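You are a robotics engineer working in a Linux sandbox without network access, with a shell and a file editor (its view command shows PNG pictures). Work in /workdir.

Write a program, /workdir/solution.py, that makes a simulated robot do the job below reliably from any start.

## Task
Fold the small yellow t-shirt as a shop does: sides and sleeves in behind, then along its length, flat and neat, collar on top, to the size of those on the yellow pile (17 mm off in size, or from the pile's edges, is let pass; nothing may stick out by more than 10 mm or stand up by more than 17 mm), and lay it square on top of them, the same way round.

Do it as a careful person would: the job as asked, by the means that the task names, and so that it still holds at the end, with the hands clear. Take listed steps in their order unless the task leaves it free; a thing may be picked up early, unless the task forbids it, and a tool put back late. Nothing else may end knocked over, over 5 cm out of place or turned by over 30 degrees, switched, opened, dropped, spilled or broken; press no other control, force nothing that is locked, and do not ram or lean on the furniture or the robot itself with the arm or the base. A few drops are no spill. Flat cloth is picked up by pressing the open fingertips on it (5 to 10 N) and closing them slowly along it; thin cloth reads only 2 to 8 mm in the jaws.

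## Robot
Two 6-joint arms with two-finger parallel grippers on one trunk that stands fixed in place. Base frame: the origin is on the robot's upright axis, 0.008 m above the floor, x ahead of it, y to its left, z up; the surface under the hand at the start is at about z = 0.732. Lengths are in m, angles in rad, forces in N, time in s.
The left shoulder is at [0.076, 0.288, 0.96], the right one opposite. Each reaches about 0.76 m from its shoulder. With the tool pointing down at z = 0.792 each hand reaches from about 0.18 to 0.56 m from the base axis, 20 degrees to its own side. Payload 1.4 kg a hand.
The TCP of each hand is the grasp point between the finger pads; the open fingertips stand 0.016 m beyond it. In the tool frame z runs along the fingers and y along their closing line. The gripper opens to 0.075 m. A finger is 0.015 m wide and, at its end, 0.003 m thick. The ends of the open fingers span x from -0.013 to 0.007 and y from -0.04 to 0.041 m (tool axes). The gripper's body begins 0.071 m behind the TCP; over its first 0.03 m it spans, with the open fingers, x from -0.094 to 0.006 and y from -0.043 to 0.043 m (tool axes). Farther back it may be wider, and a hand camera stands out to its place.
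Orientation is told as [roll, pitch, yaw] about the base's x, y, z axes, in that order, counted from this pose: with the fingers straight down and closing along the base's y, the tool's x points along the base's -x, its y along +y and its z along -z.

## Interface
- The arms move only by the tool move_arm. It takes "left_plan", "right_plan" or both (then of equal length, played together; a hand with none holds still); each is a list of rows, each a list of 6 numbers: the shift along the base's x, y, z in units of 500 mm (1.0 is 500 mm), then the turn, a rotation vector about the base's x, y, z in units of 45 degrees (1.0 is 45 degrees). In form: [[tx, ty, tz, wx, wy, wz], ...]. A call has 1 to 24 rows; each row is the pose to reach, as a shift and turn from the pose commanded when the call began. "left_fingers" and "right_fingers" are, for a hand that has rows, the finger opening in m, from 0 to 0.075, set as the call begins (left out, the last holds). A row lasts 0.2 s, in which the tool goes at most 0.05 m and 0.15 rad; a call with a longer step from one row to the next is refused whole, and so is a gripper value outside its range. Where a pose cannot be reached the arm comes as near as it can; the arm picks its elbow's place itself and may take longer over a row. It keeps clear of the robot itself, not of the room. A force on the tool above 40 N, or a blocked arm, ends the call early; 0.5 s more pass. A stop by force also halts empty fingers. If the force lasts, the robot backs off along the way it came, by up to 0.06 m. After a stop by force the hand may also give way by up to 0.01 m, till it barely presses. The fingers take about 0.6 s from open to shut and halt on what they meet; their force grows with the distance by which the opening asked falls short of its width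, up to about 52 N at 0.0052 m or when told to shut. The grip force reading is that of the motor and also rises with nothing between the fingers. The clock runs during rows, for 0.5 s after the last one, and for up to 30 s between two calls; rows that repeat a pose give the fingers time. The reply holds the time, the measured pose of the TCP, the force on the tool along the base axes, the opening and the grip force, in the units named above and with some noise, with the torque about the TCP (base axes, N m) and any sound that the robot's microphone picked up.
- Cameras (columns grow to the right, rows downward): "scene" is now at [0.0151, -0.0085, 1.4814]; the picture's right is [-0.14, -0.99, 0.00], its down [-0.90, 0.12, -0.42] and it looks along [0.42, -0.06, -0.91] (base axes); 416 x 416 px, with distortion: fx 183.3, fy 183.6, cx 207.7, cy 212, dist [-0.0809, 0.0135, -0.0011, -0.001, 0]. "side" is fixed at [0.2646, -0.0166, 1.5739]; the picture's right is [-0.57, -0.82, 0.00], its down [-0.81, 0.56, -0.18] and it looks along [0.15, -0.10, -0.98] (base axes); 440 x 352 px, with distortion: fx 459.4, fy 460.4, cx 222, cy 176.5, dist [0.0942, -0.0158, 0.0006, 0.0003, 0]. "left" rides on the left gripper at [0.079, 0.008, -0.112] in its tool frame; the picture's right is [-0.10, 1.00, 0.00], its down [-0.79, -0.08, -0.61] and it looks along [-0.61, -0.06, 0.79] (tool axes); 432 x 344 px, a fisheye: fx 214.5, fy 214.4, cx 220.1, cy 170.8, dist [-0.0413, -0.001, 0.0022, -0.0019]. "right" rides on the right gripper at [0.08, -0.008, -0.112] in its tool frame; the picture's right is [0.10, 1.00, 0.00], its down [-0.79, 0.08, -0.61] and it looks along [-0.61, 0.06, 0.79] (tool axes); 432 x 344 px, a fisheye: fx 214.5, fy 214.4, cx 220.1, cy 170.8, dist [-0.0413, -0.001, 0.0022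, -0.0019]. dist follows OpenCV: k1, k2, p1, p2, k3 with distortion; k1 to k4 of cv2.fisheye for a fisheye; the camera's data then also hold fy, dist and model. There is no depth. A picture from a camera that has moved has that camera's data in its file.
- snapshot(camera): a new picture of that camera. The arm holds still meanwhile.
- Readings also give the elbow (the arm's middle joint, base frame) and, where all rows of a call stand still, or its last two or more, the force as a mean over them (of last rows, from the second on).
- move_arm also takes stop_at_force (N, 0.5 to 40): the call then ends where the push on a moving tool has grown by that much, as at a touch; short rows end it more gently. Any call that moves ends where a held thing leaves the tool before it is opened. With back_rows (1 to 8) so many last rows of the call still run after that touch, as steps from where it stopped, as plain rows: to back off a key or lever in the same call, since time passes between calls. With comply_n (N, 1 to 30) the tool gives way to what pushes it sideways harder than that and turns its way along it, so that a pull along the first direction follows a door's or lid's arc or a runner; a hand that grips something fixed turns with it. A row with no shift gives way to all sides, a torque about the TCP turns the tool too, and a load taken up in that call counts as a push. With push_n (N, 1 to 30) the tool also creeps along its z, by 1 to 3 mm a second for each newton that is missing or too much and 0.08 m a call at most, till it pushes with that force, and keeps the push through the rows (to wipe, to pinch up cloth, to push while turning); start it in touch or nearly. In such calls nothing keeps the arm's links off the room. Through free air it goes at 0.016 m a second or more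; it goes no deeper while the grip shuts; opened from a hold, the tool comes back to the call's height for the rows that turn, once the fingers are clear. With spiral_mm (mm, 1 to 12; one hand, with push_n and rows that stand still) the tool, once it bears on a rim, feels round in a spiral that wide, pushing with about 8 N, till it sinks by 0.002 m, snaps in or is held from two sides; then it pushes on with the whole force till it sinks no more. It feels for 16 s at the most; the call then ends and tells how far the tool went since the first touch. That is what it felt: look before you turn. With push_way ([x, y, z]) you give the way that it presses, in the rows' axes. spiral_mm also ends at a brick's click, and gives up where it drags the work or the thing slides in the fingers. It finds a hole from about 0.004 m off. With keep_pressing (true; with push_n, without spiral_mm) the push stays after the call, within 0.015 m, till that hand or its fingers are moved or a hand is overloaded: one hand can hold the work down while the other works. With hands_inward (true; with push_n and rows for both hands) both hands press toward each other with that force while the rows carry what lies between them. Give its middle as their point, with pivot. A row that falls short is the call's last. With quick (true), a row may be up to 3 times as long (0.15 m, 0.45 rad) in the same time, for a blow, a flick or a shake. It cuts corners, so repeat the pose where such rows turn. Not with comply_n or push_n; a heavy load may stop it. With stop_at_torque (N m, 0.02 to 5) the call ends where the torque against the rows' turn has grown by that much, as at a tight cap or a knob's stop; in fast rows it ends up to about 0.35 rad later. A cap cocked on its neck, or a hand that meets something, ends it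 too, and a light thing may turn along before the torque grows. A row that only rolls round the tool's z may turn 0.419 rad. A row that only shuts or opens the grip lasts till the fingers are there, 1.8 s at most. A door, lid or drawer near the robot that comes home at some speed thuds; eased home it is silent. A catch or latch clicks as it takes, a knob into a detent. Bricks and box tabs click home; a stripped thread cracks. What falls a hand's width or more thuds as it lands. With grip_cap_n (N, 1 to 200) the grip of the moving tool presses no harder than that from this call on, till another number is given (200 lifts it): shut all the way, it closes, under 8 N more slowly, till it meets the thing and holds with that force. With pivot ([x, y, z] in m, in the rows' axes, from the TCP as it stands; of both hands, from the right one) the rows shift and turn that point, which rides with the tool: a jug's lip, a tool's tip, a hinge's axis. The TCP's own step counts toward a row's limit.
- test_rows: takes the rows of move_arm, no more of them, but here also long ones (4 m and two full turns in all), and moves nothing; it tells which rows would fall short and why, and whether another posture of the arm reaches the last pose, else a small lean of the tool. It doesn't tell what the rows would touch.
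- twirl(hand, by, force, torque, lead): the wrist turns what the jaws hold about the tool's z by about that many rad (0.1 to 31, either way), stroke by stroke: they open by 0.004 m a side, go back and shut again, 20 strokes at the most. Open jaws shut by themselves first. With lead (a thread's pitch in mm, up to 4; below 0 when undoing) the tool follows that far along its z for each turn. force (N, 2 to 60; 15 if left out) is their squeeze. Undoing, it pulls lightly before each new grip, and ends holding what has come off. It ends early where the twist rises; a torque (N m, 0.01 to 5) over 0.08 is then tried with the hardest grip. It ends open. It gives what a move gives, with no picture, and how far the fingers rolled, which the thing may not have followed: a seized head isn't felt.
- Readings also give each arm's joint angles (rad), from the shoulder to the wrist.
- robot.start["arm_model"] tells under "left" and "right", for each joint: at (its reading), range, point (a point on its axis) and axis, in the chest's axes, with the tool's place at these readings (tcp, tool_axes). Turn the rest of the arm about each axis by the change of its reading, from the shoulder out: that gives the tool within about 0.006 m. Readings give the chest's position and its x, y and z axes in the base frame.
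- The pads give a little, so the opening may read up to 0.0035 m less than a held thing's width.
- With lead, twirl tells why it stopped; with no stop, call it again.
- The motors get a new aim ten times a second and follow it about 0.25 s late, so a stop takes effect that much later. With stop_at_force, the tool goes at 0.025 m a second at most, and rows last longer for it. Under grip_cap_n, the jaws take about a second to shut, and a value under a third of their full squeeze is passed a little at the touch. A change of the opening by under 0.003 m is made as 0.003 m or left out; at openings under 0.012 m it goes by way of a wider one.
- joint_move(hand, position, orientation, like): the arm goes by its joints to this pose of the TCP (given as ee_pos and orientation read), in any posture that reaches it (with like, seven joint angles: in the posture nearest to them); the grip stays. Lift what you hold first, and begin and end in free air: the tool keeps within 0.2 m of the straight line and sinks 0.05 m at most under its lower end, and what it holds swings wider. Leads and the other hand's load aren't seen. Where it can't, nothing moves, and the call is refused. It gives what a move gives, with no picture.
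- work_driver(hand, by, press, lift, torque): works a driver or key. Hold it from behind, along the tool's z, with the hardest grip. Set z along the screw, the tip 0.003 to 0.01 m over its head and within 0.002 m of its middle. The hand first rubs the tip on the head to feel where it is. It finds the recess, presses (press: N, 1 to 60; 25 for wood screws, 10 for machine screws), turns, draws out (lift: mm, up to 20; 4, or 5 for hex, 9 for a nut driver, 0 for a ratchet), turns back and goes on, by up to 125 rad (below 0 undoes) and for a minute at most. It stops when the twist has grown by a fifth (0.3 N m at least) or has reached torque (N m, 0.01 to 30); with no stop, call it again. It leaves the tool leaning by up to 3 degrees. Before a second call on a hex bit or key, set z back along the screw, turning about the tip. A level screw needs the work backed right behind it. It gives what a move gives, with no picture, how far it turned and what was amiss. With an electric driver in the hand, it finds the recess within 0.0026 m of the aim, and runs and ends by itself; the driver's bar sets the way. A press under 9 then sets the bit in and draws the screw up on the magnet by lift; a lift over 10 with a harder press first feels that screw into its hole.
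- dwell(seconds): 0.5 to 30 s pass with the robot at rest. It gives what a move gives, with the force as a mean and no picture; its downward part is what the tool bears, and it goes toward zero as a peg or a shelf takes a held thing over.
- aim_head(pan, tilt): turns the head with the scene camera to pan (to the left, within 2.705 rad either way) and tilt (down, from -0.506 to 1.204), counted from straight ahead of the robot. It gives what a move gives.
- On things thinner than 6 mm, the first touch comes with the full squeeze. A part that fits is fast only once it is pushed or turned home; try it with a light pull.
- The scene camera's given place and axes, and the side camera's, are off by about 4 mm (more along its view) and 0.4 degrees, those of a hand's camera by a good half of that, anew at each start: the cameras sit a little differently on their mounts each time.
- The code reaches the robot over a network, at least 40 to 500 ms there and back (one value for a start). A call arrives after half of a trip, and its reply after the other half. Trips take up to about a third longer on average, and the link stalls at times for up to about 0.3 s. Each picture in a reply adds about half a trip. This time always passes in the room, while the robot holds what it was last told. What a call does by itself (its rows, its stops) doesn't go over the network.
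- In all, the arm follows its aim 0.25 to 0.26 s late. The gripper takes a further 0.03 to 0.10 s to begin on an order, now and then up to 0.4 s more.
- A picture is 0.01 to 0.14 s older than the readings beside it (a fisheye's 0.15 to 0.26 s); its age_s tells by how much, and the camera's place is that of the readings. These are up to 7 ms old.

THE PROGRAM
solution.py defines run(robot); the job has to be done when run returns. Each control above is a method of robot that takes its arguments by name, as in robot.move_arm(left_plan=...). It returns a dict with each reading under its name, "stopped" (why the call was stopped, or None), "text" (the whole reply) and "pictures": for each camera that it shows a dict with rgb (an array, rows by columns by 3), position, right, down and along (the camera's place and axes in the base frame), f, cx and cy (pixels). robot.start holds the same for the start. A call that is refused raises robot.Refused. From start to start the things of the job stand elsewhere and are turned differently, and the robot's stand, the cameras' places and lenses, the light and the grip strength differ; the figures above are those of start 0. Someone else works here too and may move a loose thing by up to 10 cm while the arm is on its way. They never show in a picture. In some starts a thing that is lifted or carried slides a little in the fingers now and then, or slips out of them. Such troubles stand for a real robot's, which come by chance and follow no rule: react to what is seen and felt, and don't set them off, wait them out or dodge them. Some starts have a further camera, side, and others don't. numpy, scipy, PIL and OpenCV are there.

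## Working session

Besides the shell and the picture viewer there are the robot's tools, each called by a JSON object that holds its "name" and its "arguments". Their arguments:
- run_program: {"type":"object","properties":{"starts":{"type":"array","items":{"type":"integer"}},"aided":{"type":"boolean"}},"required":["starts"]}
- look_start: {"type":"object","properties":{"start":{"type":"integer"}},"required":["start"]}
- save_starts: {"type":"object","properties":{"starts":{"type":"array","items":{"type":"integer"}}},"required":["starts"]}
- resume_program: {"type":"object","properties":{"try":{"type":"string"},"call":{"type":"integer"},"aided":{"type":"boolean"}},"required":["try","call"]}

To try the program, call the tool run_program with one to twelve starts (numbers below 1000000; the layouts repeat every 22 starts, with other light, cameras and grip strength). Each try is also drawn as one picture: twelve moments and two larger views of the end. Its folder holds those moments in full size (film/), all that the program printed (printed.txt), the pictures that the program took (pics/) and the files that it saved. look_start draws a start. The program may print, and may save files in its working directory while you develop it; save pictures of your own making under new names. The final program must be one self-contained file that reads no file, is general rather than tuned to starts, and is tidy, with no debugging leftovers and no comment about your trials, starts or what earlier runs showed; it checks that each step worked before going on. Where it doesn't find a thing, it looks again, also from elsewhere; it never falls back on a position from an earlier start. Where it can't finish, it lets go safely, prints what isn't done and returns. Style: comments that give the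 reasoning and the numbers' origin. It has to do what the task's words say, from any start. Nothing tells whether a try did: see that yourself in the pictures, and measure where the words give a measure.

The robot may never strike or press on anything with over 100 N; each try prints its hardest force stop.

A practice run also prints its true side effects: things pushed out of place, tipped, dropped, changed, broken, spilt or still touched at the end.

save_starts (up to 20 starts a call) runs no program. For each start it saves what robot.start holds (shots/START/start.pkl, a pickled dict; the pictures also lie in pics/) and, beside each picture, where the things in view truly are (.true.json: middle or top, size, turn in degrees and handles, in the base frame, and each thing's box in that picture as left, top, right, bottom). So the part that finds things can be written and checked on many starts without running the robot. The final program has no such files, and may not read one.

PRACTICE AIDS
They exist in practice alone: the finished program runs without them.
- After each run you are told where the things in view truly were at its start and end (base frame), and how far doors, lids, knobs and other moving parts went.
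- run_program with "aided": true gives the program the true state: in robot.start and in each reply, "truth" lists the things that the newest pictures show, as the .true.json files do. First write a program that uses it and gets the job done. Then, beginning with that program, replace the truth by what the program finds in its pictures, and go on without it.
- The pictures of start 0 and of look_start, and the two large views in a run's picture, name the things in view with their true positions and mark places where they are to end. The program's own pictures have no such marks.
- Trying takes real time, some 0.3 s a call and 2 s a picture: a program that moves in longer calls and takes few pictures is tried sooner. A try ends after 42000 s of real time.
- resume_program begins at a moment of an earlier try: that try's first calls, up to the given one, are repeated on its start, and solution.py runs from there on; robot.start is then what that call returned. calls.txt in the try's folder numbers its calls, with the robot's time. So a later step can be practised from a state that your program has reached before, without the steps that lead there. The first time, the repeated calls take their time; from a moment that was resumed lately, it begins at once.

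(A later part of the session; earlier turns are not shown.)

```bash
cd /workdir; ls; wc -l src/*.py solution.py; cat dev/v.py; cat dev/prof.py; cat dev/mk.sh
```

```text
dev
old
pics
runs
shots
solution.py
src
src_034
src_043
start0
state
   141 src/a_geom.py
   319 src/b_vision.py
   174 src/c_rig.py
   142 src/d_cal.py
   185 src/e_hand.py
   267 src/f_fold.py
   259 src/g_place.py
  1568 solution.py
  3055 total
VAR={}
for k,s in enumerate([0,1,3,4,6,7,8,10,12,13,14,19]):
    VAR[s]=dict(SHOULDER_ROLL=[0.1,-0.15,0.3][k%3])
def after(rig):
    TAG('laid'); rig.look(); TAG('prof',rig.pile)
    for hs in ((-1.57,-1.4),(-0.2,-0.4,-0.6,-0.8,0.4,0.7)):
        try: g=first_plan(lambda h:{'right':rig.ease('right',rig.pile.moved(0,0,h).at(-0.07,0,0.075),(rig.pile.yaw+h,1.3,0),np.array([0.05,0.1,0.1]),0.01)},hs)
        except Trouble: continue
        t,A=g['right']; rig.travel({'right':(t+0.12*UP,A)},fingers=OPEN); rig.go(g,step=0.04); rig.look('right'); rig.go({'right':(t+0.12*UP,A)},step=0.04)
#!/bin/bash
cd /workdir; cat src/[a-y]_*.py dev/hooks.py "$@" > solution.py; python3 -c "import solution"
```

```bash
cd /workdir; cat src/f_fold.py
```

```text
# ---------------------------------------------------------------------------
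# Folding the sides in
# ---------------------------------------------------------------------------

# side is +1 for the left of the shirt's frame and -1 for its right. Places (u, v) are written for the left.
SLEEVE_SLANT = 0.55                 # how far the pattern's sleeve points from straight out toward the hem
CUFF = np.array([0.311, 0.245])     # held at this point of the cuff, shoulder and side are drawn equally taut
CUFF_OPENING = 0.04
CUFF_END_HEADING = -0.5             # turned so, the cuff lies down without a twist
# The cuff goes to its mirror image across CREASE. The fold's roll and the pinch use up cloth, so the folded
# edge ends about 6 mm inside that line, at half the pile's width.
CREASE = 0.0955
# Below the sleeves the edge is to lie a little farther in, so that the upper half will hide it.
LOWER_EDGE = 0.084
HALF_OPEN = np.vstack([PATTERN[:13], STRIP[-2:]])       # with only the right side folded in


def cuff_point(depth):
    return CUFF + np.multiply.outer(depth, [np.sin(SLEEVE_SLANT), -np.cos(SLEEVE_SLANT)])


def sleeve_end(view, shirt, side):
    """How far in from the flat shirt's cuff the cloth ends, along the sleeve; None once that side is folded in."""
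    depths = np.arange(0.15, -0.01, -0.002)
    u, v = cuff_point(depths).T
    bare = np.append(depths[view.classes(shirt.at(u, side * v, CLOTH_EDGE)) < 1], 0.0)[0]
    # Within two pixels of the cuff, the fitted pattern tells its place better than this one line does.
    return None if bare == depths[0] else bare * (bare > 0.01)


def sleeve_pose(rig, hand, shirt, side, place, height, share, give):
    """The pose that holds the cuff at a place, when this share of its way is done."""
    heading = shirt.yaw + side * (SLEEVE_SLANT + (CUFF_END_HEADING - SLEEVE_SLANT) * share)
    # The hand slants forward for reach; over the cloth its camera has to stay higher than over the table.
    return {hand: rig.ease(hand, shirt.at(place[0], side * place[1], height),
                           (heading, 0.45 + 0.1 * share, side * 0.15 * share), give, 0.015 + 0.022 * share)}


def sleeve_hand(rig, shirt, side):
    """The hand that reaches both the cuff and the place where it is to lie."""
    def check(hand):
        if (distance(hand, shirt.at(0.32, side * 0.23)) > PRESS_REACH
                or distance(hand, shirt.at(0.34, -side * 0.035)) > CARRY_REACH):
            raise Trouble("a sleeve is out of reach")
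        sleeve_pose(rig, hand, shirt, side, (0.32, 0.23), 0.008, 0, LEVEL)
        sleeve_pose(rig, hand, shirt, side, (0.335, -0.085), 0.016, 1, LOOSE)
        return hand

    return first_plan(check, by_nearness([0, side]))


def carry_cuff(rig, view, shirt, outline, side, depth):
    """Carry one cuff low over the back, which rolls that whole side over. Returns the shirt's frame."""
    def pose(*where):
        return sleeve_pose(rig, hand, shirt, side, *where)

    # One fingertip comes down 4 mm beyond the cuff, so that the pinch takes both of the sleeve's layers.
    hand, grip = sleeve_hand(rig, shirt, side), cuff_point(depth + CUFF_OPENING / 2 - 0.004)
    touch = pinch(rig, view, pose(grip, 0.07, 0, FREE), pose(grip, 0.008, 0, LEVEL), pose(grip, 0.02, 0, LOOSE),
                  CUFF_OPENING)
    if touch is None:
        return shirt
    # The height of the touch corrects that of the carry; the second cuff has to clear the first.
    low = np.clip(touch[0], 0.0005, 0.0125) + (0.0115 if side < 0 else 0.0175)
    shirt = fit_outline(rig.look(), outline, shirt, CLOTH_EDGE)[0]      # closing the jaws draws the shirt along
    held = shirt.local(rig.tip(hand)[0])[:2] * [1, side]
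    NOTE("pinched", side, hand[0], round(rig.gap(hand) * 1e3, 1), depth * 1e3, held * 1e3)
    arc = []
    for share in np.linspace(0.15, 1, 12):
        over = (1 - np.cos(np.pi * share)) / 2
        # A bow toward the hem keeps the side slack while it turns over; the pull at the end straightens it.
        end = held + [np.interp(over, [0, 0.35, 0.65, 0.9], [0, -0.02, -0.01, 0.016]), 2 * (CREASE - held[1]) * over]
        arc.append(pose(end, low + 0.04 * np.sin(np.pi * share), share, LOOSE))
    if carry(rig, arc, step=0.045):
        for _ in range(2):
            edge = rig.look().trace(shirt, *[(0.02, side * 0.1), (0.25, side * 0.1)][::side], 0.005, 0.045)
            if len(edge) < 15:
                break
            hem, chest = side * np.polyval(fit_line(*edge.T), [0.02, 0.25]) - LOWER_EDGE
            NOTE("edge", np.array([hem, chest]) * 1e3)
            if max(hem, chest) < 0.003:
                break
            # Taking the cuff farther across draws the edge in at the chest; toward the collar, at the hem.
            across = np.clip(1.2 * chest - 0.15 * hem, 0.0, 0.015)
            end = end + [np.clip(0.6 * hem + 0.25 * across, 0.0, 0.015), -across]
            carry(rig, [pose(end, low, 1, FREE)])
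        outward = np.array([np.sin(CUFF_END_HEADING), -np.cos(CUFF_END_HEADING)])
        release(rig, lambda way, up: pose(end + way * outward, low + up, 1, LOOSE), 0.04)
        rig.go(pose(end, low + 0.08, 1, FREE), step=0.03)
        rig.park()
    else:
        let_go(rig, [hand])
    return shirt


def fold_side(rig, shirt, side):
    """Fold one side in, the right one first, until the picture shows it done. Returns the shirt's frame."""
    def locate(view, span):
        frame = search(view, shape, shirt, CLOTH_EDGE, span)
        frame, share = fit_outline(view, unfolded, frame, CLOTH_EDGE)
        NOTE("share", share * 100)
        if share < 0.2:
            raise Trouble("the shirt can't be made out")
        return frame, view

    def reach(place):
        for each in {side, 1}:
            sleeve_hand(rig, place, each)

    shape, unfolded = (PATTERN, PATTERN) if side < 0 else (HALF_OPEN, PATTERN[:13])
    for _ in range(TRIES):
        TAG("side" + "2" * (side > 0), shirt)
        shirt, view = look_for(rig, shirt.at(0.23, 0.0), locate)
        depth = sleeve_end(view, shirt, side)
        if depth is None:
            return shirt
        moved = bring_within_reach(rig, view, shirt, shape, reach, 0.0)
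        if moved:
            shirt = moved
            continue
        # The edge that is folded already helps to follow the shirt, with the shape that it really has.
        folded = view.trace(shirt, (0.41, -0.09), (0.01, -0.09), CLOTH_EDGE)[::6]
        outline = np.vstack([unfolded, folded, folded[-1:] * [0, 1]]) if side > 0 else shape
        shirt = carry_cuff(rig, view, shirt, outline, side, depth)
        if sleeve_end(rig.look(), shirt, side) is None:
            return shirt
    raise Trouble("a sleeve could not be folded in")


# ---------------------------------------------------------------------------
# Folding along the length
# ---------------------------------------------------------------------------

LENGTH = 0.222          # of the folded shirt, from the fold to the collar's points
LOWER_HALF = 0.176      # from the hem to the fold, which gives that length; the roll and the collar take the rest
SHOULDER_OPENING = 0.044
# The hands slant in from the sides, where there is room for them. Their heading goes from the first to the second
# of these: the arms need the one to reach the shoulders and the other to keep clear of their beam at the hem.
SHOULDER_HEADINGS = (0.9, 1.9)
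SHOULDER_ROLL = 0.1     # the fingers roll over with the cloth, so that it does not billow ahead of them
# Where the shoulders are let go, from the hem's middle. Being drawn onto the pile will shift the upper half
# by a centimetre on the lower one, so it is laid off by that much the other way.
SHOULDER_GOAL = np.array([-0.01, -0.009])
HELD_UP = 0.07          # higher than this, the folded sleeves would drop out
ARCH = 0.05


def find_strip(view, guess, span):
    """The shirt with both sides folded in, in a frame that puts its neck where the pattern has it."""
    strip = Piece(view, search(view, STRIP, guess, 0.008, span), 0.0, 0.445, 0.008)
    neck = strip.far[abs(strip.far[:, 1]) < 0.022, 0]
    if len(neck) < 3:
        raise Trouble("the collar can't be made out")
    strip = Piece(view, strip.frame.moved(np.median(neck) - NECK - 0.001, 0.0), 0.0, 0.445, 0.008)
    NOTE("strip", strip.widths * 1e3, *[SIDE[h] * 1e3 * np.interp([0.02, 0.12, 0.22, 0.32, 0.40], *strip.sides[h][::int(SIDE[h])].T) for h in HANDS])
    return strip


def find_hem(view, guess):
    """The frame of the strip's lower half, which lies flat while the shoulders are held up."""
    sides = [view.trace(guess, *[(0.015, side * 0.088), (0.2, side * 0.088)][::side], 0.008) for side in (1, -1)]
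    frame = guess
    if min(map(len, sides)) > 20:
        slope, offset = np.mean([fit_line(*edge.T) for edge in sides], axis=0)
        frame = guess.moved(0.0, offset, np.arctan(slope))
    hem = view.trace(frame, (0.0, -0.07), (0.0, 0.07), 0.005)
    if len(hem) > 8:
        frame = frame.moved(np.median(hem[:, 0]), 0.0)
    NOTE("hem", list(map(len, sides)), len(hem), guess.local(frame.origin)[:2] * 1e3, np.degrees(frame.yaw - guess.yaw))
    return frame


def shoulder_poses(rig, middle, v, heights, share, give):
    """Both hands' poses, v to either side of a frame's origin, when this share of their way is done."""
    heading = np.interp(share, (0.0, 0.5), SHOULDER_HEADINGS)
    return {hand: rig.ease(hand, middle.at(0.0, SIDE[hand] * v, height),
                           (middle.yaw - SIDE[hand] * heading, 0.65, SIDE[hand] * SHOULDER_ROLL * share), give)
            for hand, height in zip(HANDS, heights + np.zeros(2))}


def shoulder_arc(rig, start, goal, v, low):
    """From where the shoulders are held up, in a flat arch to where they are let go."""
    arc, (u, aside, _) = [], goal.local(start.origin)
    for share in np.linspace(0, 1, 12):
        over = (1 - np.cos(np.pi * share)) / 2
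        askew = max(0.0, 1 - 2 * over)          # halfway, the hands are in line with the lower half
        middle = goal.moved(u * (1 - over), askew * aside, askew * (start.yaw - goal.yaw))
        height = HELD_UP * (1 - share) + low * share + ARCH * np.sin(np.pi * share)
        arc.append(shoulder_poses(rig, middle, v, height, 0.1 + 0.9 * over, FREE if share < 0.5 else LOOSE))
    return arc


def carry_shoulders(rig, strip):
    """Lay the upper half back over the lower one, which brings the front up.

    Returns the folded shirt's frame, or None if the strip still lies open.
    """
    # The far fingertips come down on the shoulder seams, 2 cm in from the sides.
    frame, v = strip.frame, strip.widths[1] / 2 - 0.021
    seam = np.interp([v, -v], *strip.far[::-1, ::-1].T).clip(0.41, 0.436).mean()
    grip = frame.moved(seam - SHOULDER_OPENING / 2 * np.sin(SHOULDER_HEADINGS[0]), 0.0)
    touch = pinch(rig, strip.view, shoulder_poses(rig, grip, v + 0.02, 0.07, 0, FREE),
                  shoulder_poses(rig, grip, v, 0.012, 0, LEVEL), shoulder_poses(rig, grip, v, 0.025, 0.05, LOOSE),
                  SHOULDER_OPENING)
    if touch is None:
        return None
    low = 0.023 + touch.clip(0.003, 0.011)
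    # A pull straightens the strip, and brings its hem onto the table, into sight and away from the beam.
    us = np.arange(-0.05, 0.12, 0.005)
    beside = frame.at(us[:, None], [-0.11, 0.11])
    hidden = ((strip.view.classes(beside) == 0) | (beside[..., 0] < 0.215)).any(1)
    pull = np.clip(max(us[hidden], default=-0.1) + 0.03, 0.01, 0.08)
    NOTE("shoulders", seam * 1e3, "pull", pull * 1e3, frame.origin[:2] * 1e3)
    pull, lift = first_plan(lambda way: (way, [
        shoulder_poses(rig, grip.moved(way * s, 0.0), v, HELD_UP * (0.4 + 0.6 * s), 0.1 * s, FREE)
        for s in (0.3, 0.6, 1.0)]), pull - np.array([0.0, 0.01, 0.02]))
    # Lifting also draws the hem along, by 0.4 of the height.
    held, frame, slack = grip.moved(pull, 0.0), frame.moved(pull + 0.4 * HELD_UP, 0.0), 0.0
    while carry(rig, lift, step=0.04):
        frame = find_hem(rig.look(), frame)
        goal = frame.moved(*SHOULDER_GOAL).moved(slack, 0.0)
        arc = shoulder_arc(rig, held, goal, v, low)
        if not carry(rig, arc[1:], **SWIFT):
            done = rig.progress(arc)
            if done < 9 and any(holding(rig, [hand]) for hand in HANDS):
                rig.follow(arc[done::-1])       # the hand that still holds takes the upper half back
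                break
            rig.follow(arc[done:])
        TAG("cend", frame.moved(0.305, 0, np.pi))
        fold = rig.look().trace(frame, (LOWER_HALF, 0.06), (LOWER_HALF, -0.06), 0.02, 0.06)[:, 0]
        excess = LOWER_HALF - np.median(fold) if len(fold) > 8 else 0.0
        NOTE("fold", len(fold), excess * 1e3, HEM(frame))
        if excess > 0.012 and not slack and holding(rig, HANDS):
            print("The upper half came out too long; laying it over again.")
            lift, slack = arc[-2::-1], 2 * excess
            continue
        outward = np.array([-np.sin(SHOULDER_HEADINGS[1]), -np.cos(SHOULDER_HEADINGS[1])])
        release(rig, lambda way, up: shoulder_poses(rig, goal.moved(way * outward[0], 0.0), v + way * outward[1],
                                                    low + up, 1, LOOSE), 0.03)
        rig.go(shoulder_poses(rig, goal.moved(0.04, 0.0), v + 0.03, 0.13, 1, FREE), step=0.03)
        rig.park()
        return frame.moved(LOWER_HALF - LENGTH / 2, 0.0, np.pi)
    rig.go(shoulder_poses(rig, held, v, low, 0.1, FREE))
    let_go(rig, HANDS)
    return None


def fold_length(rig, frame):
    def reach(place):
        if max(distance(hand, place.at(0.422, 0.07 * SIDE[hand])) for hand in HANDS) > PRESS_REACH:
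            raise Trouble("a shoulder is out of reach")
        if place.origin[0] < BEAM_HALF[0] + 0.013:
            raise Trouble("the hem lies under the arms' beam")
        shoulder_poses(rig, place.moved(0.422, 0.0), 0.07, 0.012, 0, LEVEL)

    for _ in range(TRIES):
        TAG("strip", frame)
        strip = look_for(rig, frame.at(0.23, 0.0), lambda view, span: find_strip(view, frame, span))
        TAG("len", strip.frame)
        frame = bring_within_reach(rig, strip.view, strip.frame, STRIP, reach, 0.02)
        if frame is None:
            frame, packet = strip.frame, carry_shoulders(rig, strip)
            if packet:
                return packet
    raise Trouble("the shoulders could not be laid over")
```

```bash
cd /workdir; cat src/g_place.py
```

```text
# ---------------------------------------------------------------------------
# Laying the folded shirt on the pile
# ---------------------------------------------------------------------------

# Only the right hand reaches the pile, and a shirt that hangs from one hand comes unfolded. So the hand takes
# the right corner of the fold, which holds all layers, and draws the packet up over the pile's far left corner.
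PACKET = 1.04 * FOLDED
PRINT_HEIGHT = 0.025    # the packet's thickness at its print
DIAGONAL = 0.73         # from the held corner to the packet's centre of weight, counted from its u axis
# Drawn by a corner, the packet follows like a trailer whose axle lies on that diagonal,
# this far behind the packet's middle and behind the fingers.
AXLE, DRAWBAR = 0.1, 0.21
# Straight along the diagonal it would hook over the pile's corner like a cap, and take the top shirt along.
SLANT = 0.25
CORNER_OPENING = 0.055
# The jaws close along the diagonal. They lean so that one fingertip meets the table as the other meets the packet.
CORNER_HEADING, CORNER_LEAN = -0.8, 0.25
INWARD = np.array([-np.sin(CORNER_HEADING), np.cos(CORNER_HEADING)])
CREEP = 0.005           # the upper half, with the print, creeps toward the fingers by this much
TOLERANCE = 0.017       # from the task


def find_print(view, guess, span=0.07):
    """The print on the shirt's front: a frame at its round emblem, with u pointing away from the words under it."""
    grid = np.stack(np.meshgrid(*[0.0015 * np.arange(-100, 101)] * 2, indexing="ij"), -1)
    ink, radius = view.classes(guess.at(grid[..., 0], grid[..., 1])) < 1, np.linalg.norm(grid, axis=-1)
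    # The emblem is a disc of 32 mm radius with bare cloth round it; the words lie 45 to 70 mm from its middle.
    disc, rim = radius[69:-69, 69:-69] < 0.033, abs(radius[69:-69, 69:-69] - 0.041) < 0.005
    score = cv2.filter2D(np.float32(ink), -1, disc / disc.sum() - 1.5 * rim / rim.sum()) * (radius < span)
    if score.max() < 0.25:
        return None
    middle, spots = grid.reshape(-1, 2)[score.argmax()], grid[ink]
    for _ in range(2):
        middle = spots[np.linalg.norm(spots - middle, axis=1) < 0.04].mean(0)
    away = np.sum(middle - spots[abs(np.linalg.norm(spots - middle, axis=1) - 0.056) < 0.013], axis=0)
    return guess.moved(*middle, np.arctan2(away[1], away[0]))


def triangulate_print(views, guess):
    """Where the emblem is, by these pictures' lines of sight (the first one's if they don't meet), or None."""
    rows, sums = [0.2 * UP[None]], [0.2 * guess.origin[2:]]     # the guessed height counts a little too
    for view in views:
        emblem = find_print(view, guess)
        if emblem:
            sight = unit(emblem.origin - view.pose[0])
            rows.append(np.eye(3) - np.outer(sight, sight))
            sums.append(rows[-1] @ emblem.origin)
    if len(rows) == 1:
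        return None
    rows, sums = np.vstack(rows), np.concatenate(sums)
    point = np.linalg.lstsq(rows, sums, rcond=None)[0]
    NOTE("tri", len(rows) // 3, np.linalg.norm(rows @ point - sums) * 1e3, (point[2] - guess.origin[2]) * 1e3)
    return point if np.linalg.norm(rows @ point - sums) < 0.007 else triangulate_print(views[:1], guess)


def measure_packet(view, guess):
    """The packet as seen from above, in a frame at its middle, with its length and its emblem's place."""
    emblem = find_print(view, guess.moved(0, 0, w=PRINT_HEIGHT))
    if emblem is None:
        raise Trouble("the folded shirt does not show its front")
    if np.cos(emblem.yaw - guess.yaw) < 0:
        guess = guess.moved(0.0, 0.0, np.pi)
    packet = Piece(view, search(view, PACKET, guess, 0.012, 0.06), -LENGTH / 2, LENGTH / 2, 0.02)
    if min(len(packet.near), len(packet.far)) < 8:
        raise Trouble("the folded shirt's ends can't be made out")
    near, far = np.median(packet.near[:, 0]), np.sort(packet.far[:, 0])[-2]
    packet = Piece(view, packet.frame.moved((near + far) / 2, 0.0), (near - far) / 2, (far - near) / 2, 0.02)
    packet.length, packet.emblem = far - near, packet.frame.local(emblem.origin)[:2]
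    NOTE("packet", packet.length * 1e3, packet.widths * 1e3, guess.local(packet.frame.origin)[:2] * 1e3, np.degrees(wrap(packet.frame.yaw - guess.yaw)), "em", packet.emblem * 1e3)
    return packet


def locate_packet(view, guess, span):
    frame, share = fit_outline(view, PACKET, search(view, PACKET, guess, 0.012, span), 0.012, (5, 4))
    NOTE("located", share * 100, guess.local(frame.origin)[:2] * 1e3, np.degrees(wrap(frame.yaw - guess.yaw)))
    if share < 0.3:
        raise Trouble("the folded shirt can't be made out")
    return frame, view


def starting_place(rig, view):
    """Where the packet is drawn from: 4 cm off the pile, at as little slant as reach and free table allow."""
    def check(slant):
        spot = rig.pile.moved(0.0, 0.0, DIAGONAL).moved(AXLE, 0.0, slant).at(0.2, 0.0)
        place = Frame(*spot[:2], rig.cal.table, rig.pile.yaw + slant)
        if (min(distance(hand, spot) for hand in HANDS) > SLIDE_REACH - 0.012
                or beyond(place.at(*outline_points(1.25 * PACKET)[0].T)) > 0.004):
            raise Trouble("there is no room beside the pile")
        return place

    beyond = overhang_gauge(view, rig.cal.table)
    return first_plan(check, np.append(np.arange(SLANT, 1.1, 0.05), 0.0))


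def plan_slide(rig, start, goal):
    """One hand presses on the packet's middle and takes it to the goal, or part of the way there."""
    def plan(option):
        turn, end, hand = option
        way = [Frame(*(start.origin + s * (end - start.origin)), start.yaw + s * turn) for s in np.linspace(0, 1, 12)]
        if min(pile_distance(rig, frame, PACKET) for frame in way[1:]) < min(0.012, pile_distance(rig, start, PACKET)):
            raise Trouble("the pile is in the way")
        far = max(way[0], way[-1], key=lambda frame: distance(hand, frame.origin))
        if distance(hand, far.origin) > SLIDE_REACH:
            raise Trouble("the folded shirt is out of reach")
        # Far out, the hand has to slant along the arm, and to press on the near side of the middle.
        heading = bearing(hand, far.origin) - far.yaw
        u, v = min(0.0, PRESS_REACH + 0.01 - distance(hand, far.origin)) * np.array([np.cos(heading), np.sin(heading)])
        if abs(turn) > 0.6:     # a wide turn needs the wrist's roll in both directions
            heading = bearing(hand, (start.origin + end) / 2) - start.yaw - turn / 2
        return plan_shove(rig, start, way[-1], {hand: (u, v, heading, 0.0)})

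    turn = wrap(goal.yaw - start.yaw)
    aside = goal.origin + 0.1 * rig.pile.axes[:, 1]     # from here the way to the goal is free of the pile
    ends = [goal.origin] + [start.origin + share * (aside - start.origin) for share in (1.0, 0.7, 0.5, 0.3, 0.0)]
    return first_plan(plan, [(turn * part, end, hand) for part in (1.0, 0.5) for end in ends for hand in HANDS[::-1]])


def bring_beside_pile(rig, frame):
    """Turn and slide the packet to its starting place, and measure both it and the pile afresh."""
    for _ in range(2 * TRIES):
        TAG("turn", frame.moved(-0.22, 0))
        frame, view = look_for(rig, frame.origin, lambda view, span: locate_packet(view, frame, span))
        goal = starting_place(rig, view)
        NOTE("goal", np.degrees(goal.yaw - rig.pile.yaw), goal.local(frame.origin)[:2] * 1e3, np.degrees(wrap(frame.yaw - goal.yaw)), pile_distance(rig, frame, PACKET) * 1e3)
        if (np.linalg.norm(frame.origin - goal.origin) < 0.03 and abs(wrap(frame.yaw - goal.yaw)) < 0.12
                and pile_distance(rig, frame, PACKET) > 0.018):
            TAG("pile2", rig.pile.moved(-0.22, 0))
            find_pile(rig)
            TAG("packet", frame.moved(-0.22, 0))
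            packet = measure_packet(look_from_above(rig, frame), frame)
            if np.cos(packet.frame.yaw - goal.yaw) > 0.9:       # the outline alone doesn't tell collar from fold
                return packet
            frame = packet.frame
        else:
            frame = shove(rig, view, plan_slide(rig, frame, goal))
    raise Trouble("the folded shirt could not be brought beside the pile")


def corner_pose(rig, corner, height, give=LOOSE):
    """The right hand's pose at the origin of a frame that is turned like the packet."""
    return {"right": rig.ease("right", corner.at(0.0, 0.0, height), (corner.yaw + CORNER_HEADING, 0.0, CORNER_LEAN), give)}


def draw_onto_pile(rig, corner, grip, emblem):
    """Draw the held packet home, steering by its print. grip and emblem are places (u, v) on the packet.

    Returns the corner's last frame, and whether the packet has arrived.
    """
    def place(hitch, turn):
        return track.moved(*hitch, turn - DIAGONAL)

    def drawbar(turn):
        return np.array([np.cos(turn), np.sin(turn)])

    # In the track's frame the packet comes in along +u; hitch is the fingers' place and home their goal.
    track = rig.pile.moved(0.0, 0.0, DIAGONAL)
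    home, target = (track.local(rig.pile.at(*spot))[:2] for spot in (grip, emblem))
    hitch, turn = track.local(corner.origin)[:2], wrap(corner.yaw - rig.pile.yaw)
    axle = hitch - home + DRAWBAR * (drawbar(turn) - drawbar(0.0))
    if np.linalg.norm(axle) > 0.13:
        # Up over the pile's edge, and straight for the axle's goal until the print lies on top.
        start, turn = hitch, np.arctan2(axle[1], axle[0])
        hitch = home + DRAWBAR * drawbar(0.0) + (0.115 - DRAWBAR) * drawbar(turn)
        path = [corner_pose(rig, place(start + share * (hitch - start), turn), height)
                for share, height in ((0.1, 0.024), (0.3, 0.04), (0.8, 0.04), (1.0, 0.02))]
    else:
        path = [corner_pose(rig, place(hitch, turn), 0.02)]
    for _ in range(2 * TRIES):
        if not carry(rig, path, step=0.017):
            return place(track.local(rig.tip("right")[0])[:2], turn), False
        guess = place(hitch, turn).moved(*(emblem - grip), w=PRINT_HEIGHT)
        seen = triangulate_print([rig.look("right"), rig.look()], guess)
        # Unseen, the print is taken to follow the fingers; the pinch has gathered 15 mm of the cloth between them.
        middle = (track.local(guess.origin) - [0.015, 0, 0] if seen is None else track.local(seen))[:2] - target
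        askew = np.arcsin(np.clip((middle[1] - hitch[1] + home[1]) / (target[0] - home[0]), -0.9, 0.9))
        along, aside = middle + [CREEP, 0.0] + AXLE * (drawbar(askew) - drawbar(0.0))
        NOTE("at", np.array([along, aside]) * 1e3, np.degrees(askew))
        if along < 0.004 and abs(askew) < 0.025:
            break
        # The axle is led to its line 15 mm before the goal; the rest of the way goes to swinging the packet square.
        step = np.clip(along - 0.012 if along > 0.02 else along, 0.0, 0.028)
        turn = np.clip(np.arctan2(aside, max(along - 0.015, 0.035)), -0.8, 0.8) * (along > 0.02)
        swung = hitch + DRAWBAR * (drawbar(askew) - drawbar(turn)) - 0.3 * step * drawbar(turn)
        hitch = swung - 0.7 * step * drawbar(turn)
        path = [corner_pose(rig, place(spot, turn), 0.02) for spot in (swung, hitch)]
    return place(hitch, turn), True


def lay_on_pile(rig, frame):
    packet = None
    rig.face(rig.pile.at(0.1, 0.2))
    for _ in range(TRIES):
        if packet is None:
            packet = bring_beside_pile(rig, frame)
            # The outer fingertip comes down 6 mm beyond the corner, which is rounded by 3 percent.
            grip = (-0.97 * np.array([packet.length, packet.widths[0]]) / 2
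                    + INWARD * (CORNER_OPENING / 2 * np.cos(CORNER_LEAN) - 0.006))
            corner = packet.frame.moved(*grip)
        # Under 2.5 mm, the jaws hold only the upper half.
        if pinch(rig, rig.look(), corner_pose(rig, corner, 0.09), corner_pose(rig, corner, 0.016, np.array([0.2, 0.75, 0.1])),
                 corner_pose(rig, corner, 0.03), CORNER_OPENING, 0.0025) is not None:
            TAG("drag", rig.pile.moved(-0.22, 0))
            corner, arrived = draw_onto_pile(rig, corner, grip, packet.emblem)
            if arrived:
                release(rig, lambda way, up: corner_pose(rig, corner.moved(*(-way * INWARD)), 0.02 + up), 0.03, 0.03)
            let_go(rig, ["right"])
            if arrived or np.linalg.norm(rig.pile.local(corner.origin)[:2] - grip) < 0.02:
                return
        frame = Frame(*corner.at(*-grip)[:2], rig.cal.table, corner.yaw)
        if np.linalg.norm(rig.pile.local(frame.origin)[:2]) > 0.19:     # still on the table: begin again
            packet = None
        else:
            emblem = find_print(look_from_above(rig, corner), corner.moved(*(packet.emblem - grip), w=0.015))
            if emblem:
                corner = Frame(*emblem.origin[:2], rig.pile.origin[2], corner.yaw).moved(*(grip - packet.emblem))
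    raise Trouble("the folded shirt could not be held by its corner")


def inspect(rig):
    """Measure the shirt on the pile against the task's tolerance, and say how it lies."""
    TAG("laid", rig.pile.moved(-0.22, 0))
    packet = measure_packet(look_from_above(rig, rig.pile), rig.pile)
    size, wanted = np.array([packet.length, packet.widths.mean()]), np.ptp(FOLDED, axis=0)
    corners = np.array([[1, 1], [1, -1], [-1, -1], [-1, 1]]) / 2
    off = abs(rig.pile.local(packet.frame.at(*(corners * size).T))[:, :2] - corners * wanted).max()
    print(f"The shirt measures {1e3 * size[1]:.0f} x {1e3 * size[0]:.0f} mm, those of the pile "
          f"{1e3 * wanted[1]:.0f} x {1e3 * wanted[0]:.0f} mm; its edges are within {1e3 * off:.0f} mm of theirs.")
    if max(off, *abs(size - wanted)) > TOLERANCE:
        raise Trouble("that is more than is let pass")


# ---------------------------------------------------------------------------
# The job
# ---------------------------------------------------------------------------

def run(robot):
    rig = Rig(robot)
    to_do = ["folding the sides in", "folding along the length", "laying the shirt square on the pile"]
    try:
        rig.park()
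        shirt = calibrate(rig)
        find_pile(rig)
        for side in (-1, 1):
            shirt = fold_side(rig, shirt, side)
        to_do.pop(0)
        packet = fold_length(rig, shirt)
        to_do.pop(0)
        lay_on_pile(rig, packet)
        inspect(rig)
        print("Done.")
    except (Trouble, robot.Refused) as why:
        NOTE("FAIL", TRACE())
        print(f"Not done: {', '.join(to_do)} ({why}).")
        try:
            let_go(rig, HANDS)
        except (Trouble, robot.Refused) as why:
            print(f"The hands could not be taken clear ({why}).")
```

{"name": "run_program", "arguments": {"starts": [0,1,3,4,6,7,8,10,12,13,14,19], "aided": true}}

```text
start 0: the program ran to its end; ended at 264 s after 143 calls; force stops 0; side effects: none; picture: runs/044_start0/film.png
truly, at the start (base frame, m): small yellow t-shirt middle [0.489, -0.038, 0.734], its own corners (two of the hem, then the upper outer ends) [[0.285, -0.237, 0.733], [0.235, 0.092, 0.734], [0.564, 0.229, 0.735], [0.641, -0.27, 0.735]], the middle of its top edge [0.689, -0.007, 0.733], 100% lying open; folded yellow t-shirt middle [0.349, -0.512, 0.763], turned -117.0 degrees; folded yellow t-shirt middle [0.358, -0.51, 0.742], turned -119.0 degrees
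truly, at the end (base frame, m): small yellow t-shirt middle [0.347, -0.506, 0.786], its own corners (two of the hem, then the upper outer ends) [[0.433, -0.542, 0.78], [0.395, -0.587, 0.778], [0.343, -0.49, 0.78], [0.368, -0.562, 0.791]], the middle of its top edge [0.447, -0.55, 0.777], 27% lying open; folded yellow t-shirt middle [0.349, -0.512, 0.763], turned -117.0 degrees; folded yellow t-shirt middle [0.358, -0.51, 0.742], turned -119.0 degrees

start 1: the program ran to its end; ended at 313 s after 162 calls; force stops 0; side effects: none; picture: runs/044_start1/film.png
truly, at the start (base frame, m): small yellow t-shirt middle [0.501, 0.154, 0.733], its own corners (two of the hem, then the upper outer ends) [[0.296, -0.044, 0.733], [0.248, 0.285, 0.733], [0.578, 0.42, 0.734], [0.651, -0.079, 0.734]], the middle of its top edge [0.702, 0.183, 0.733], 100% lying open; folded yellow t-shirt middle [0.5, -0.231, 0.762], turned -101.0 degrees; folded yellow t-shirt middle [0.508, -0.226, 0.741], turned -104.0 degrees
truly, at the end (base frame, m): small yellow t-shirt middle [0.493, -0.221, 0.786], its own corners (two of the hem, then the upper outer ends) [[0.589, -0.223, 0.779], [0.574, -0.252, 0.778], [0.523, -0.183, 0.784], [0.52, -0.264, 0.787]], the middle of its top edge [0.597, -0.244, 0.779], 26% lying open; folded yellow t-shirt middle [0.5, -0.231, 0.762], turned -101.0 degrees; folded yellow t-shirt middle [0.508, -0.226, 0.741], turned -104.0 degrees

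start 3: the program ran to its end; ended at 334 s after 181 calls; force stops 0; side effects: none; picture: runs/044_start3/film.png
truly, at the start (base frame, m): small yellow t-shirt middle [0.476, 0.031, 0.744], its own corners (two of the hem, then the upper outer ends) [[0.241, -0.131, 0.743], [0.247, 0.202, 0.743], [0.595, 0.281, 0.744], [0.586, -0.223, 0.744]], the middle of its top edge [0.678, 0.028, 0.743], 100% lying open; folded yellow t-shirt middle [0.375, -0.425, 0.772], turned -81.0 degrees; folded yellow t-shirt middle [0.386, -0.413, 0.751], turned -83.0 degrees
truly, at the end (base frame, m): small yellow t-shirt middle [0.367, -0.42, 0.795], its own corners (two of the hem, then the upper outer ends) [[0.454, -0.371, 0.789], [0.461, -0.45, 0.793], [0.366, -0.408, 0.788], [0.418, -0.459, 0.8]], the middle of its top edge [0.473, -0.404, 0.788], 26% lying open; folded yellow t-shirt middle [0.375, -0.425, 0.772], turned -81.0 degrees; folded yellow t-shirt middle [0.386, -0.413, 0.751], turned -83.0 degrees

start 4: the program ran to its end; ended at 223 s after 122 calls; force stops 0; side effects: none; picture: runs/044_start4/film.png
truly, at the start (base frame, m): small yellow t-shirt middle [0.431, -0.02, 0.745], its own corners (two of the hem, then the upper outer ends) [[0.196, -0.182, 0.744], [0.203, 0.151, 0.744], [0.55, 0.229, 0.744], [0.54, -0.275, 0.745]], the middle of its top edge [0.634, -0.025, 0.744], 100% lying open; folded yellow t-shirt middle [0.369, -0.49, 0.773], turned -87.0 degrees; folded yellow t-shirt middle [0.381, -0.483, 0.752], turned -90.0 degrees
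truly, at the end (base frame, m): small yellow t-shirt middle [0.358, -0.485, 0.796], its own corners (two of the hem, then the upper outer ends) [[0.437, -0.459, 0.791], [0.434, -0.531, 0.79], [0.383, -0.452, 0.792], [0.408, -0.514, 0.8]], the middle of its top edge [0.474, -0.479, 0.785], 29% lying open; folded yellow t-shirt middle [0.368, -0.491, 0.773], turned -87.0 degrees; folded yellow t-shirt middle [0.381, -0.483, 0.752], turned -90.0 degrees

start 6: the program ran to its end; ended at 304 s after 155 calls; force stops 0; side effects: none; picture: runs/044_start6/film.png
truly, at the start (base frame, m): small yellow t-shirt middle [0.57, 0.146, 0.737], its own corners (two of the hem, then the upper outer ends) [[0.367, -0.055, 0.736], [0.315, 0.274, 0.737], [0.643, 0.413, 0.737], [0.722, -0.085, 0.737]], the middle of its top edge [0.77, 0.178, 0.736], 100% lying open
truly, at the end (base frame, m): small yellow t-shirt middle [0.559, -0.316, 0.789], its own corners (two of the hem, then the upper outer ends) [[0.646, -0.269, 0.784], [0.649, -0.32, 0.781], [0.562, -0.32, 0.781], [0.613, -0.344, 0.796]], the middle of its top edge [0.659, -0.285, 0.778], 26% lying open; folded yellow t-shirt middle [0.572, -0.308, 0.766], turned -70.0 degrees

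start 7: the program ran to its end; ended at 266 s after 151 calls; force stops 0; side effects: none; picture: runs/044_start7/film.png
truly, at the start (base frame, m): small yellow t-shirt middle [0.46, 0.137, 0.745], its own corners (two of the hem, then the upper outer ends) [[0.234, -0.038, 0.745], [0.221, 0.295, 0.745], [0.564, 0.394, 0.746], [0.584, -0.11, 0.746]], the middle of its top edge [0.662, 0.145, 0.745], 100% lying open; folded yellow t-shirt middle [0.431, -0.325, 0.774], turned -55.0 degrees; folded yellow t-shirt middle [0.437, -0.315, 0.753], turned -57.0 degrees
truly, at the end (base frame, m): small yellow t-shirt middle [0.421, -0.329, 0.797], its own corners (two of the hem, then the upper outer ends) [[0.466, -0.243, 0.791], [0.501, -0.308, 0.789], [0.42, -0.291, 0.791], [0.48, -0.337, 0.802]], the middle of its top edge [0.512, -0.258, 0.786], 28% lying open; folded yellow t-shirt middle [0.431, -0.325, 0.774], turned -55.0 degrees; folded yellow t-shirt middle [0.437, -0.315, 0.753], turned -57.0 degrees

start 8: the program ran to its end; ended at 324 s after 170 calls; force stops 0; side effects: none; picture: runs/044_start8/film.png
truly, at the start (base frame, m): small yellow t-shirt middle [0.475, 0.029, 0.746], its own corners (two of the hem, then the upper outer ends) [[0.229, -0.115, 0.745], [0.26, 0.217, 0.746], [0.612, 0.27, 0.747], [0.566, -0.232, 0.746]], the middle of its top edge [0.677, 0.011, 0.745], 100% lying open; folded yellow t-shirt middle [0.346, -0.423, 0.775], turned -86.0 degrees; folded yellow t-shirt middle [0.358, -0.412, 0.753], turned -88.0 degrees
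truly, at the end (base frame, m): small yellow t-shirt middle [0.339, -0.419, 0.798], its own corners (two of the hem, then the upper outer ends) [[0.424, -0.387, 0.792], [0.42, -0.447, 0.789], [0.361, -0.377, 0.794], [0.381, -0.447, 0.8]], the middle of its top edge [0.448, -0.416, 0.787], 27% lying open; folded yellow t-shirt middle [0.345, -0.423, 0.775], turned -86.0 degrees; folded yellow t-shirt middle [0.358, -0.412, 0.753], turned -88.0 degrees

start 10: the program ran to its end; ended at 344 s after 156 calls; force stops 0; side effects: none; picture: runs/044_start10/film.png
truly, at the start (base frame, m): small yellow t-shirt middle [0.538, 0.174, 0.741], its own corners (two of the hem, then the upper outer ends) [[0.399, -0.075, 0.74], [0.258, 0.227, 0.741], [0.535, 0.451, 0.741], [0.749, -0.006, 0.741]], the middle of its top edge [0.722, 0.26, 0.74], 100% lying open; folded yellow t-shirt middle [0.432, -0.294, 0.77], turned -81.0 degrees; folded yellow t-shirt middle [0.441, -0.29, 0.748], turned -83.0 degrees
truly, at the end (base frame, m): small yellow t-shirt middle [0.421, -0.29, 0.793], its own corners (two of the hem, then the upper outer ends) [[0.505, -0.278, 0.788], [0.508, -0.302, 0.785], [0.437, -0.24, 0.789], [0.463, -0.296, 0.791]], the middle of its top edge [0.529, -0.279, 0.784], 26% lying open; folded yellow t-shirt middle [0.432, -0.294, 0.77], turned -81.0 degrees; folded yellow t-shirt middle [0.441, -0.29, 0.748], turned -83.0 degrees

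start 12: the program ran to its end; ended at 269 s after 143 calls; force stops 0; side effects: none; picture: runs/044_start12/film.png
truly, at the start (base frame, m): small yellow t-shirt middle [0.52, -0.101, 0.738], its own corners (two of the hem, then the upper outer ends) [[0.285, -0.263, 0.738], [0.292, 0.07, 0.738], [0.64, 0.149, 0.739], [0.629, -0.355, 0.738]], the middle of its top edge [0.723, -0.105, 0.737], 100% lying open; folded yellow t-shirt middle [0.384, -0.537, 0.767], turned -82.0 degrees; folded yellow t-shirt middle [0.394, -0.53, 0.746], turned -85.0 degrees
truly, at the end (base frame, m): small yellow t-shirt middle [0.374, -0.535, 0.789], its own corners (two of the hem, then the upper outer ends) [[0.447, -0.465, 0.782], [0.462, -0.55, 0.784], [0.377, -0.518, 0.782], [0.427, -0.564, 0.791]], the middle of its top edge [0.486, -0.52, 0.779], 29% lying open; folded yellow t-shirt middle [0.384, -0.537, 0.767], turned -82.0 degrees; folded yellow t-shirt middle [0.394, -0.53, 0.746], turned -85.0 degrees

start 13: the program ran to its end; ended at 276 s after 142 calls; force stops 0; side effects: none; picture: runs/044_start13/film.png
truly, at the start (base frame, m): small yellow t-shirt middle [0.483, -0.062, 0.75], its own corners (two of the hem, then the upper outer ends) [[0.211, -0.15, 0.75], [0.313, 0.167, 0.75], [0.669, 0.144, 0.751], [0.515, -0.337, 0.751]], the middle of its top edge [0.676, -0.124, 0.75], 100% lying open; folded yellow t-shirt middle [0.396, -0.555, 0.779], turned -128.0 degrees; folded yellow t-shirt middle [0.405, -0.553, 0.758], turned -131.0 degrees
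truly, at the end (base frame, m): small yellow t-shirt middle [0.388, -0.549, 0.802], its own corners (two of the hem, then the upper outer ends) [[0.466, -0.605, 0.797], [0.417, -0.639, 0.795], [0.438, -0.535, 0.799], [0.394, -0.596, 0.806]], the middle of its top edge [0.467, -0.623, 0.791], 28% lying open; folded yellow t-shirt middle [0.396, -0.555, 0.779], turned -128.0 degrees; folded yellow t-shirt middle [0.405, -0.553, 0.758], turned -131.0 degrees

start 14: the program ran to its end; ended at 369 s after 189 calls; force stops 0; side effects: none; picture: runs/044_start14/film.png
truly, at the start (base frame, m): small yellow t-shirt middle [0.523, -0.033, 0.741], its own corners (two of the hem, then the upper outer ends) [[0.318, -0.232, 0.74], [0.269, 0.098, 0.741], [0.599, 0.233, 0.742], [0.673, -0.266, 0.741]], the middle of its top edge [0.723, -0.003, 0.74], 100% lying open; folded yellow t-shirt middle [0.543, -0.463, 0.77], turned -81.0 degrees; folded yellow t-shirt middle [0.554, -0.451, 0.748], turned -84.0 degrees
truly, at the end (base frame, m): small yellow t-shirt middle [0.528, -0.457, 0.792], its own corners (two of the hem, then the upper outer ends) [[0.603, -0.398, 0.786], [0.616, -0.463, 0.789], [0.523, -0.459, 0.785], [0.577, -0.492, 0.796]], the middle of its top edge [0.636, -0.441, 0.782], 27% lying open; folded yellow t-shirt middle [0.529, -0.475, 0.77], turned -84.0 degrees; folded yellow t-shirt middle [0.554, -0.451, 0.748], turned -84.0 degrees

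start 19: the program ran to its end; ended at 261 s after 132 calls; force stops 0; side effects: none; picture: runs/044_start19/film.png
truly, at the start (base frame, m): small yellow t-shirt middle [0.449, -0.004, 0.744], its own corners (two of the hem, then the upper outer ends) [[0.207, -0.155, 0.743], [0.229, 0.178, 0.744], [0.58, 0.24, 0.744], [0.546, -0.263, 0.744]], the middle of its top edge [0.651, -0.017, 0.743], 100% lying open
truly, at the end (base frame, m): small yellow t-shirt middle [0.34, -0.47, 0.796], its own corners (two of the hem, then the upper outer ends) [[0.426, -0.497, 0.789], [0.378, -0.557, 0.788], [0.328, -0.469, 0.788], [0.358, -0.53, 0.805]], the middle of its top edge [0.431, -0.527, 0.787], 26% lying open; folded yellow t-shirt middle [0.341, -0.482, 0.773], turned -123.0 degrees; folded yellow t-shirt middle [0.351, -0.478, 0.752], turned -126.0 degrees
```

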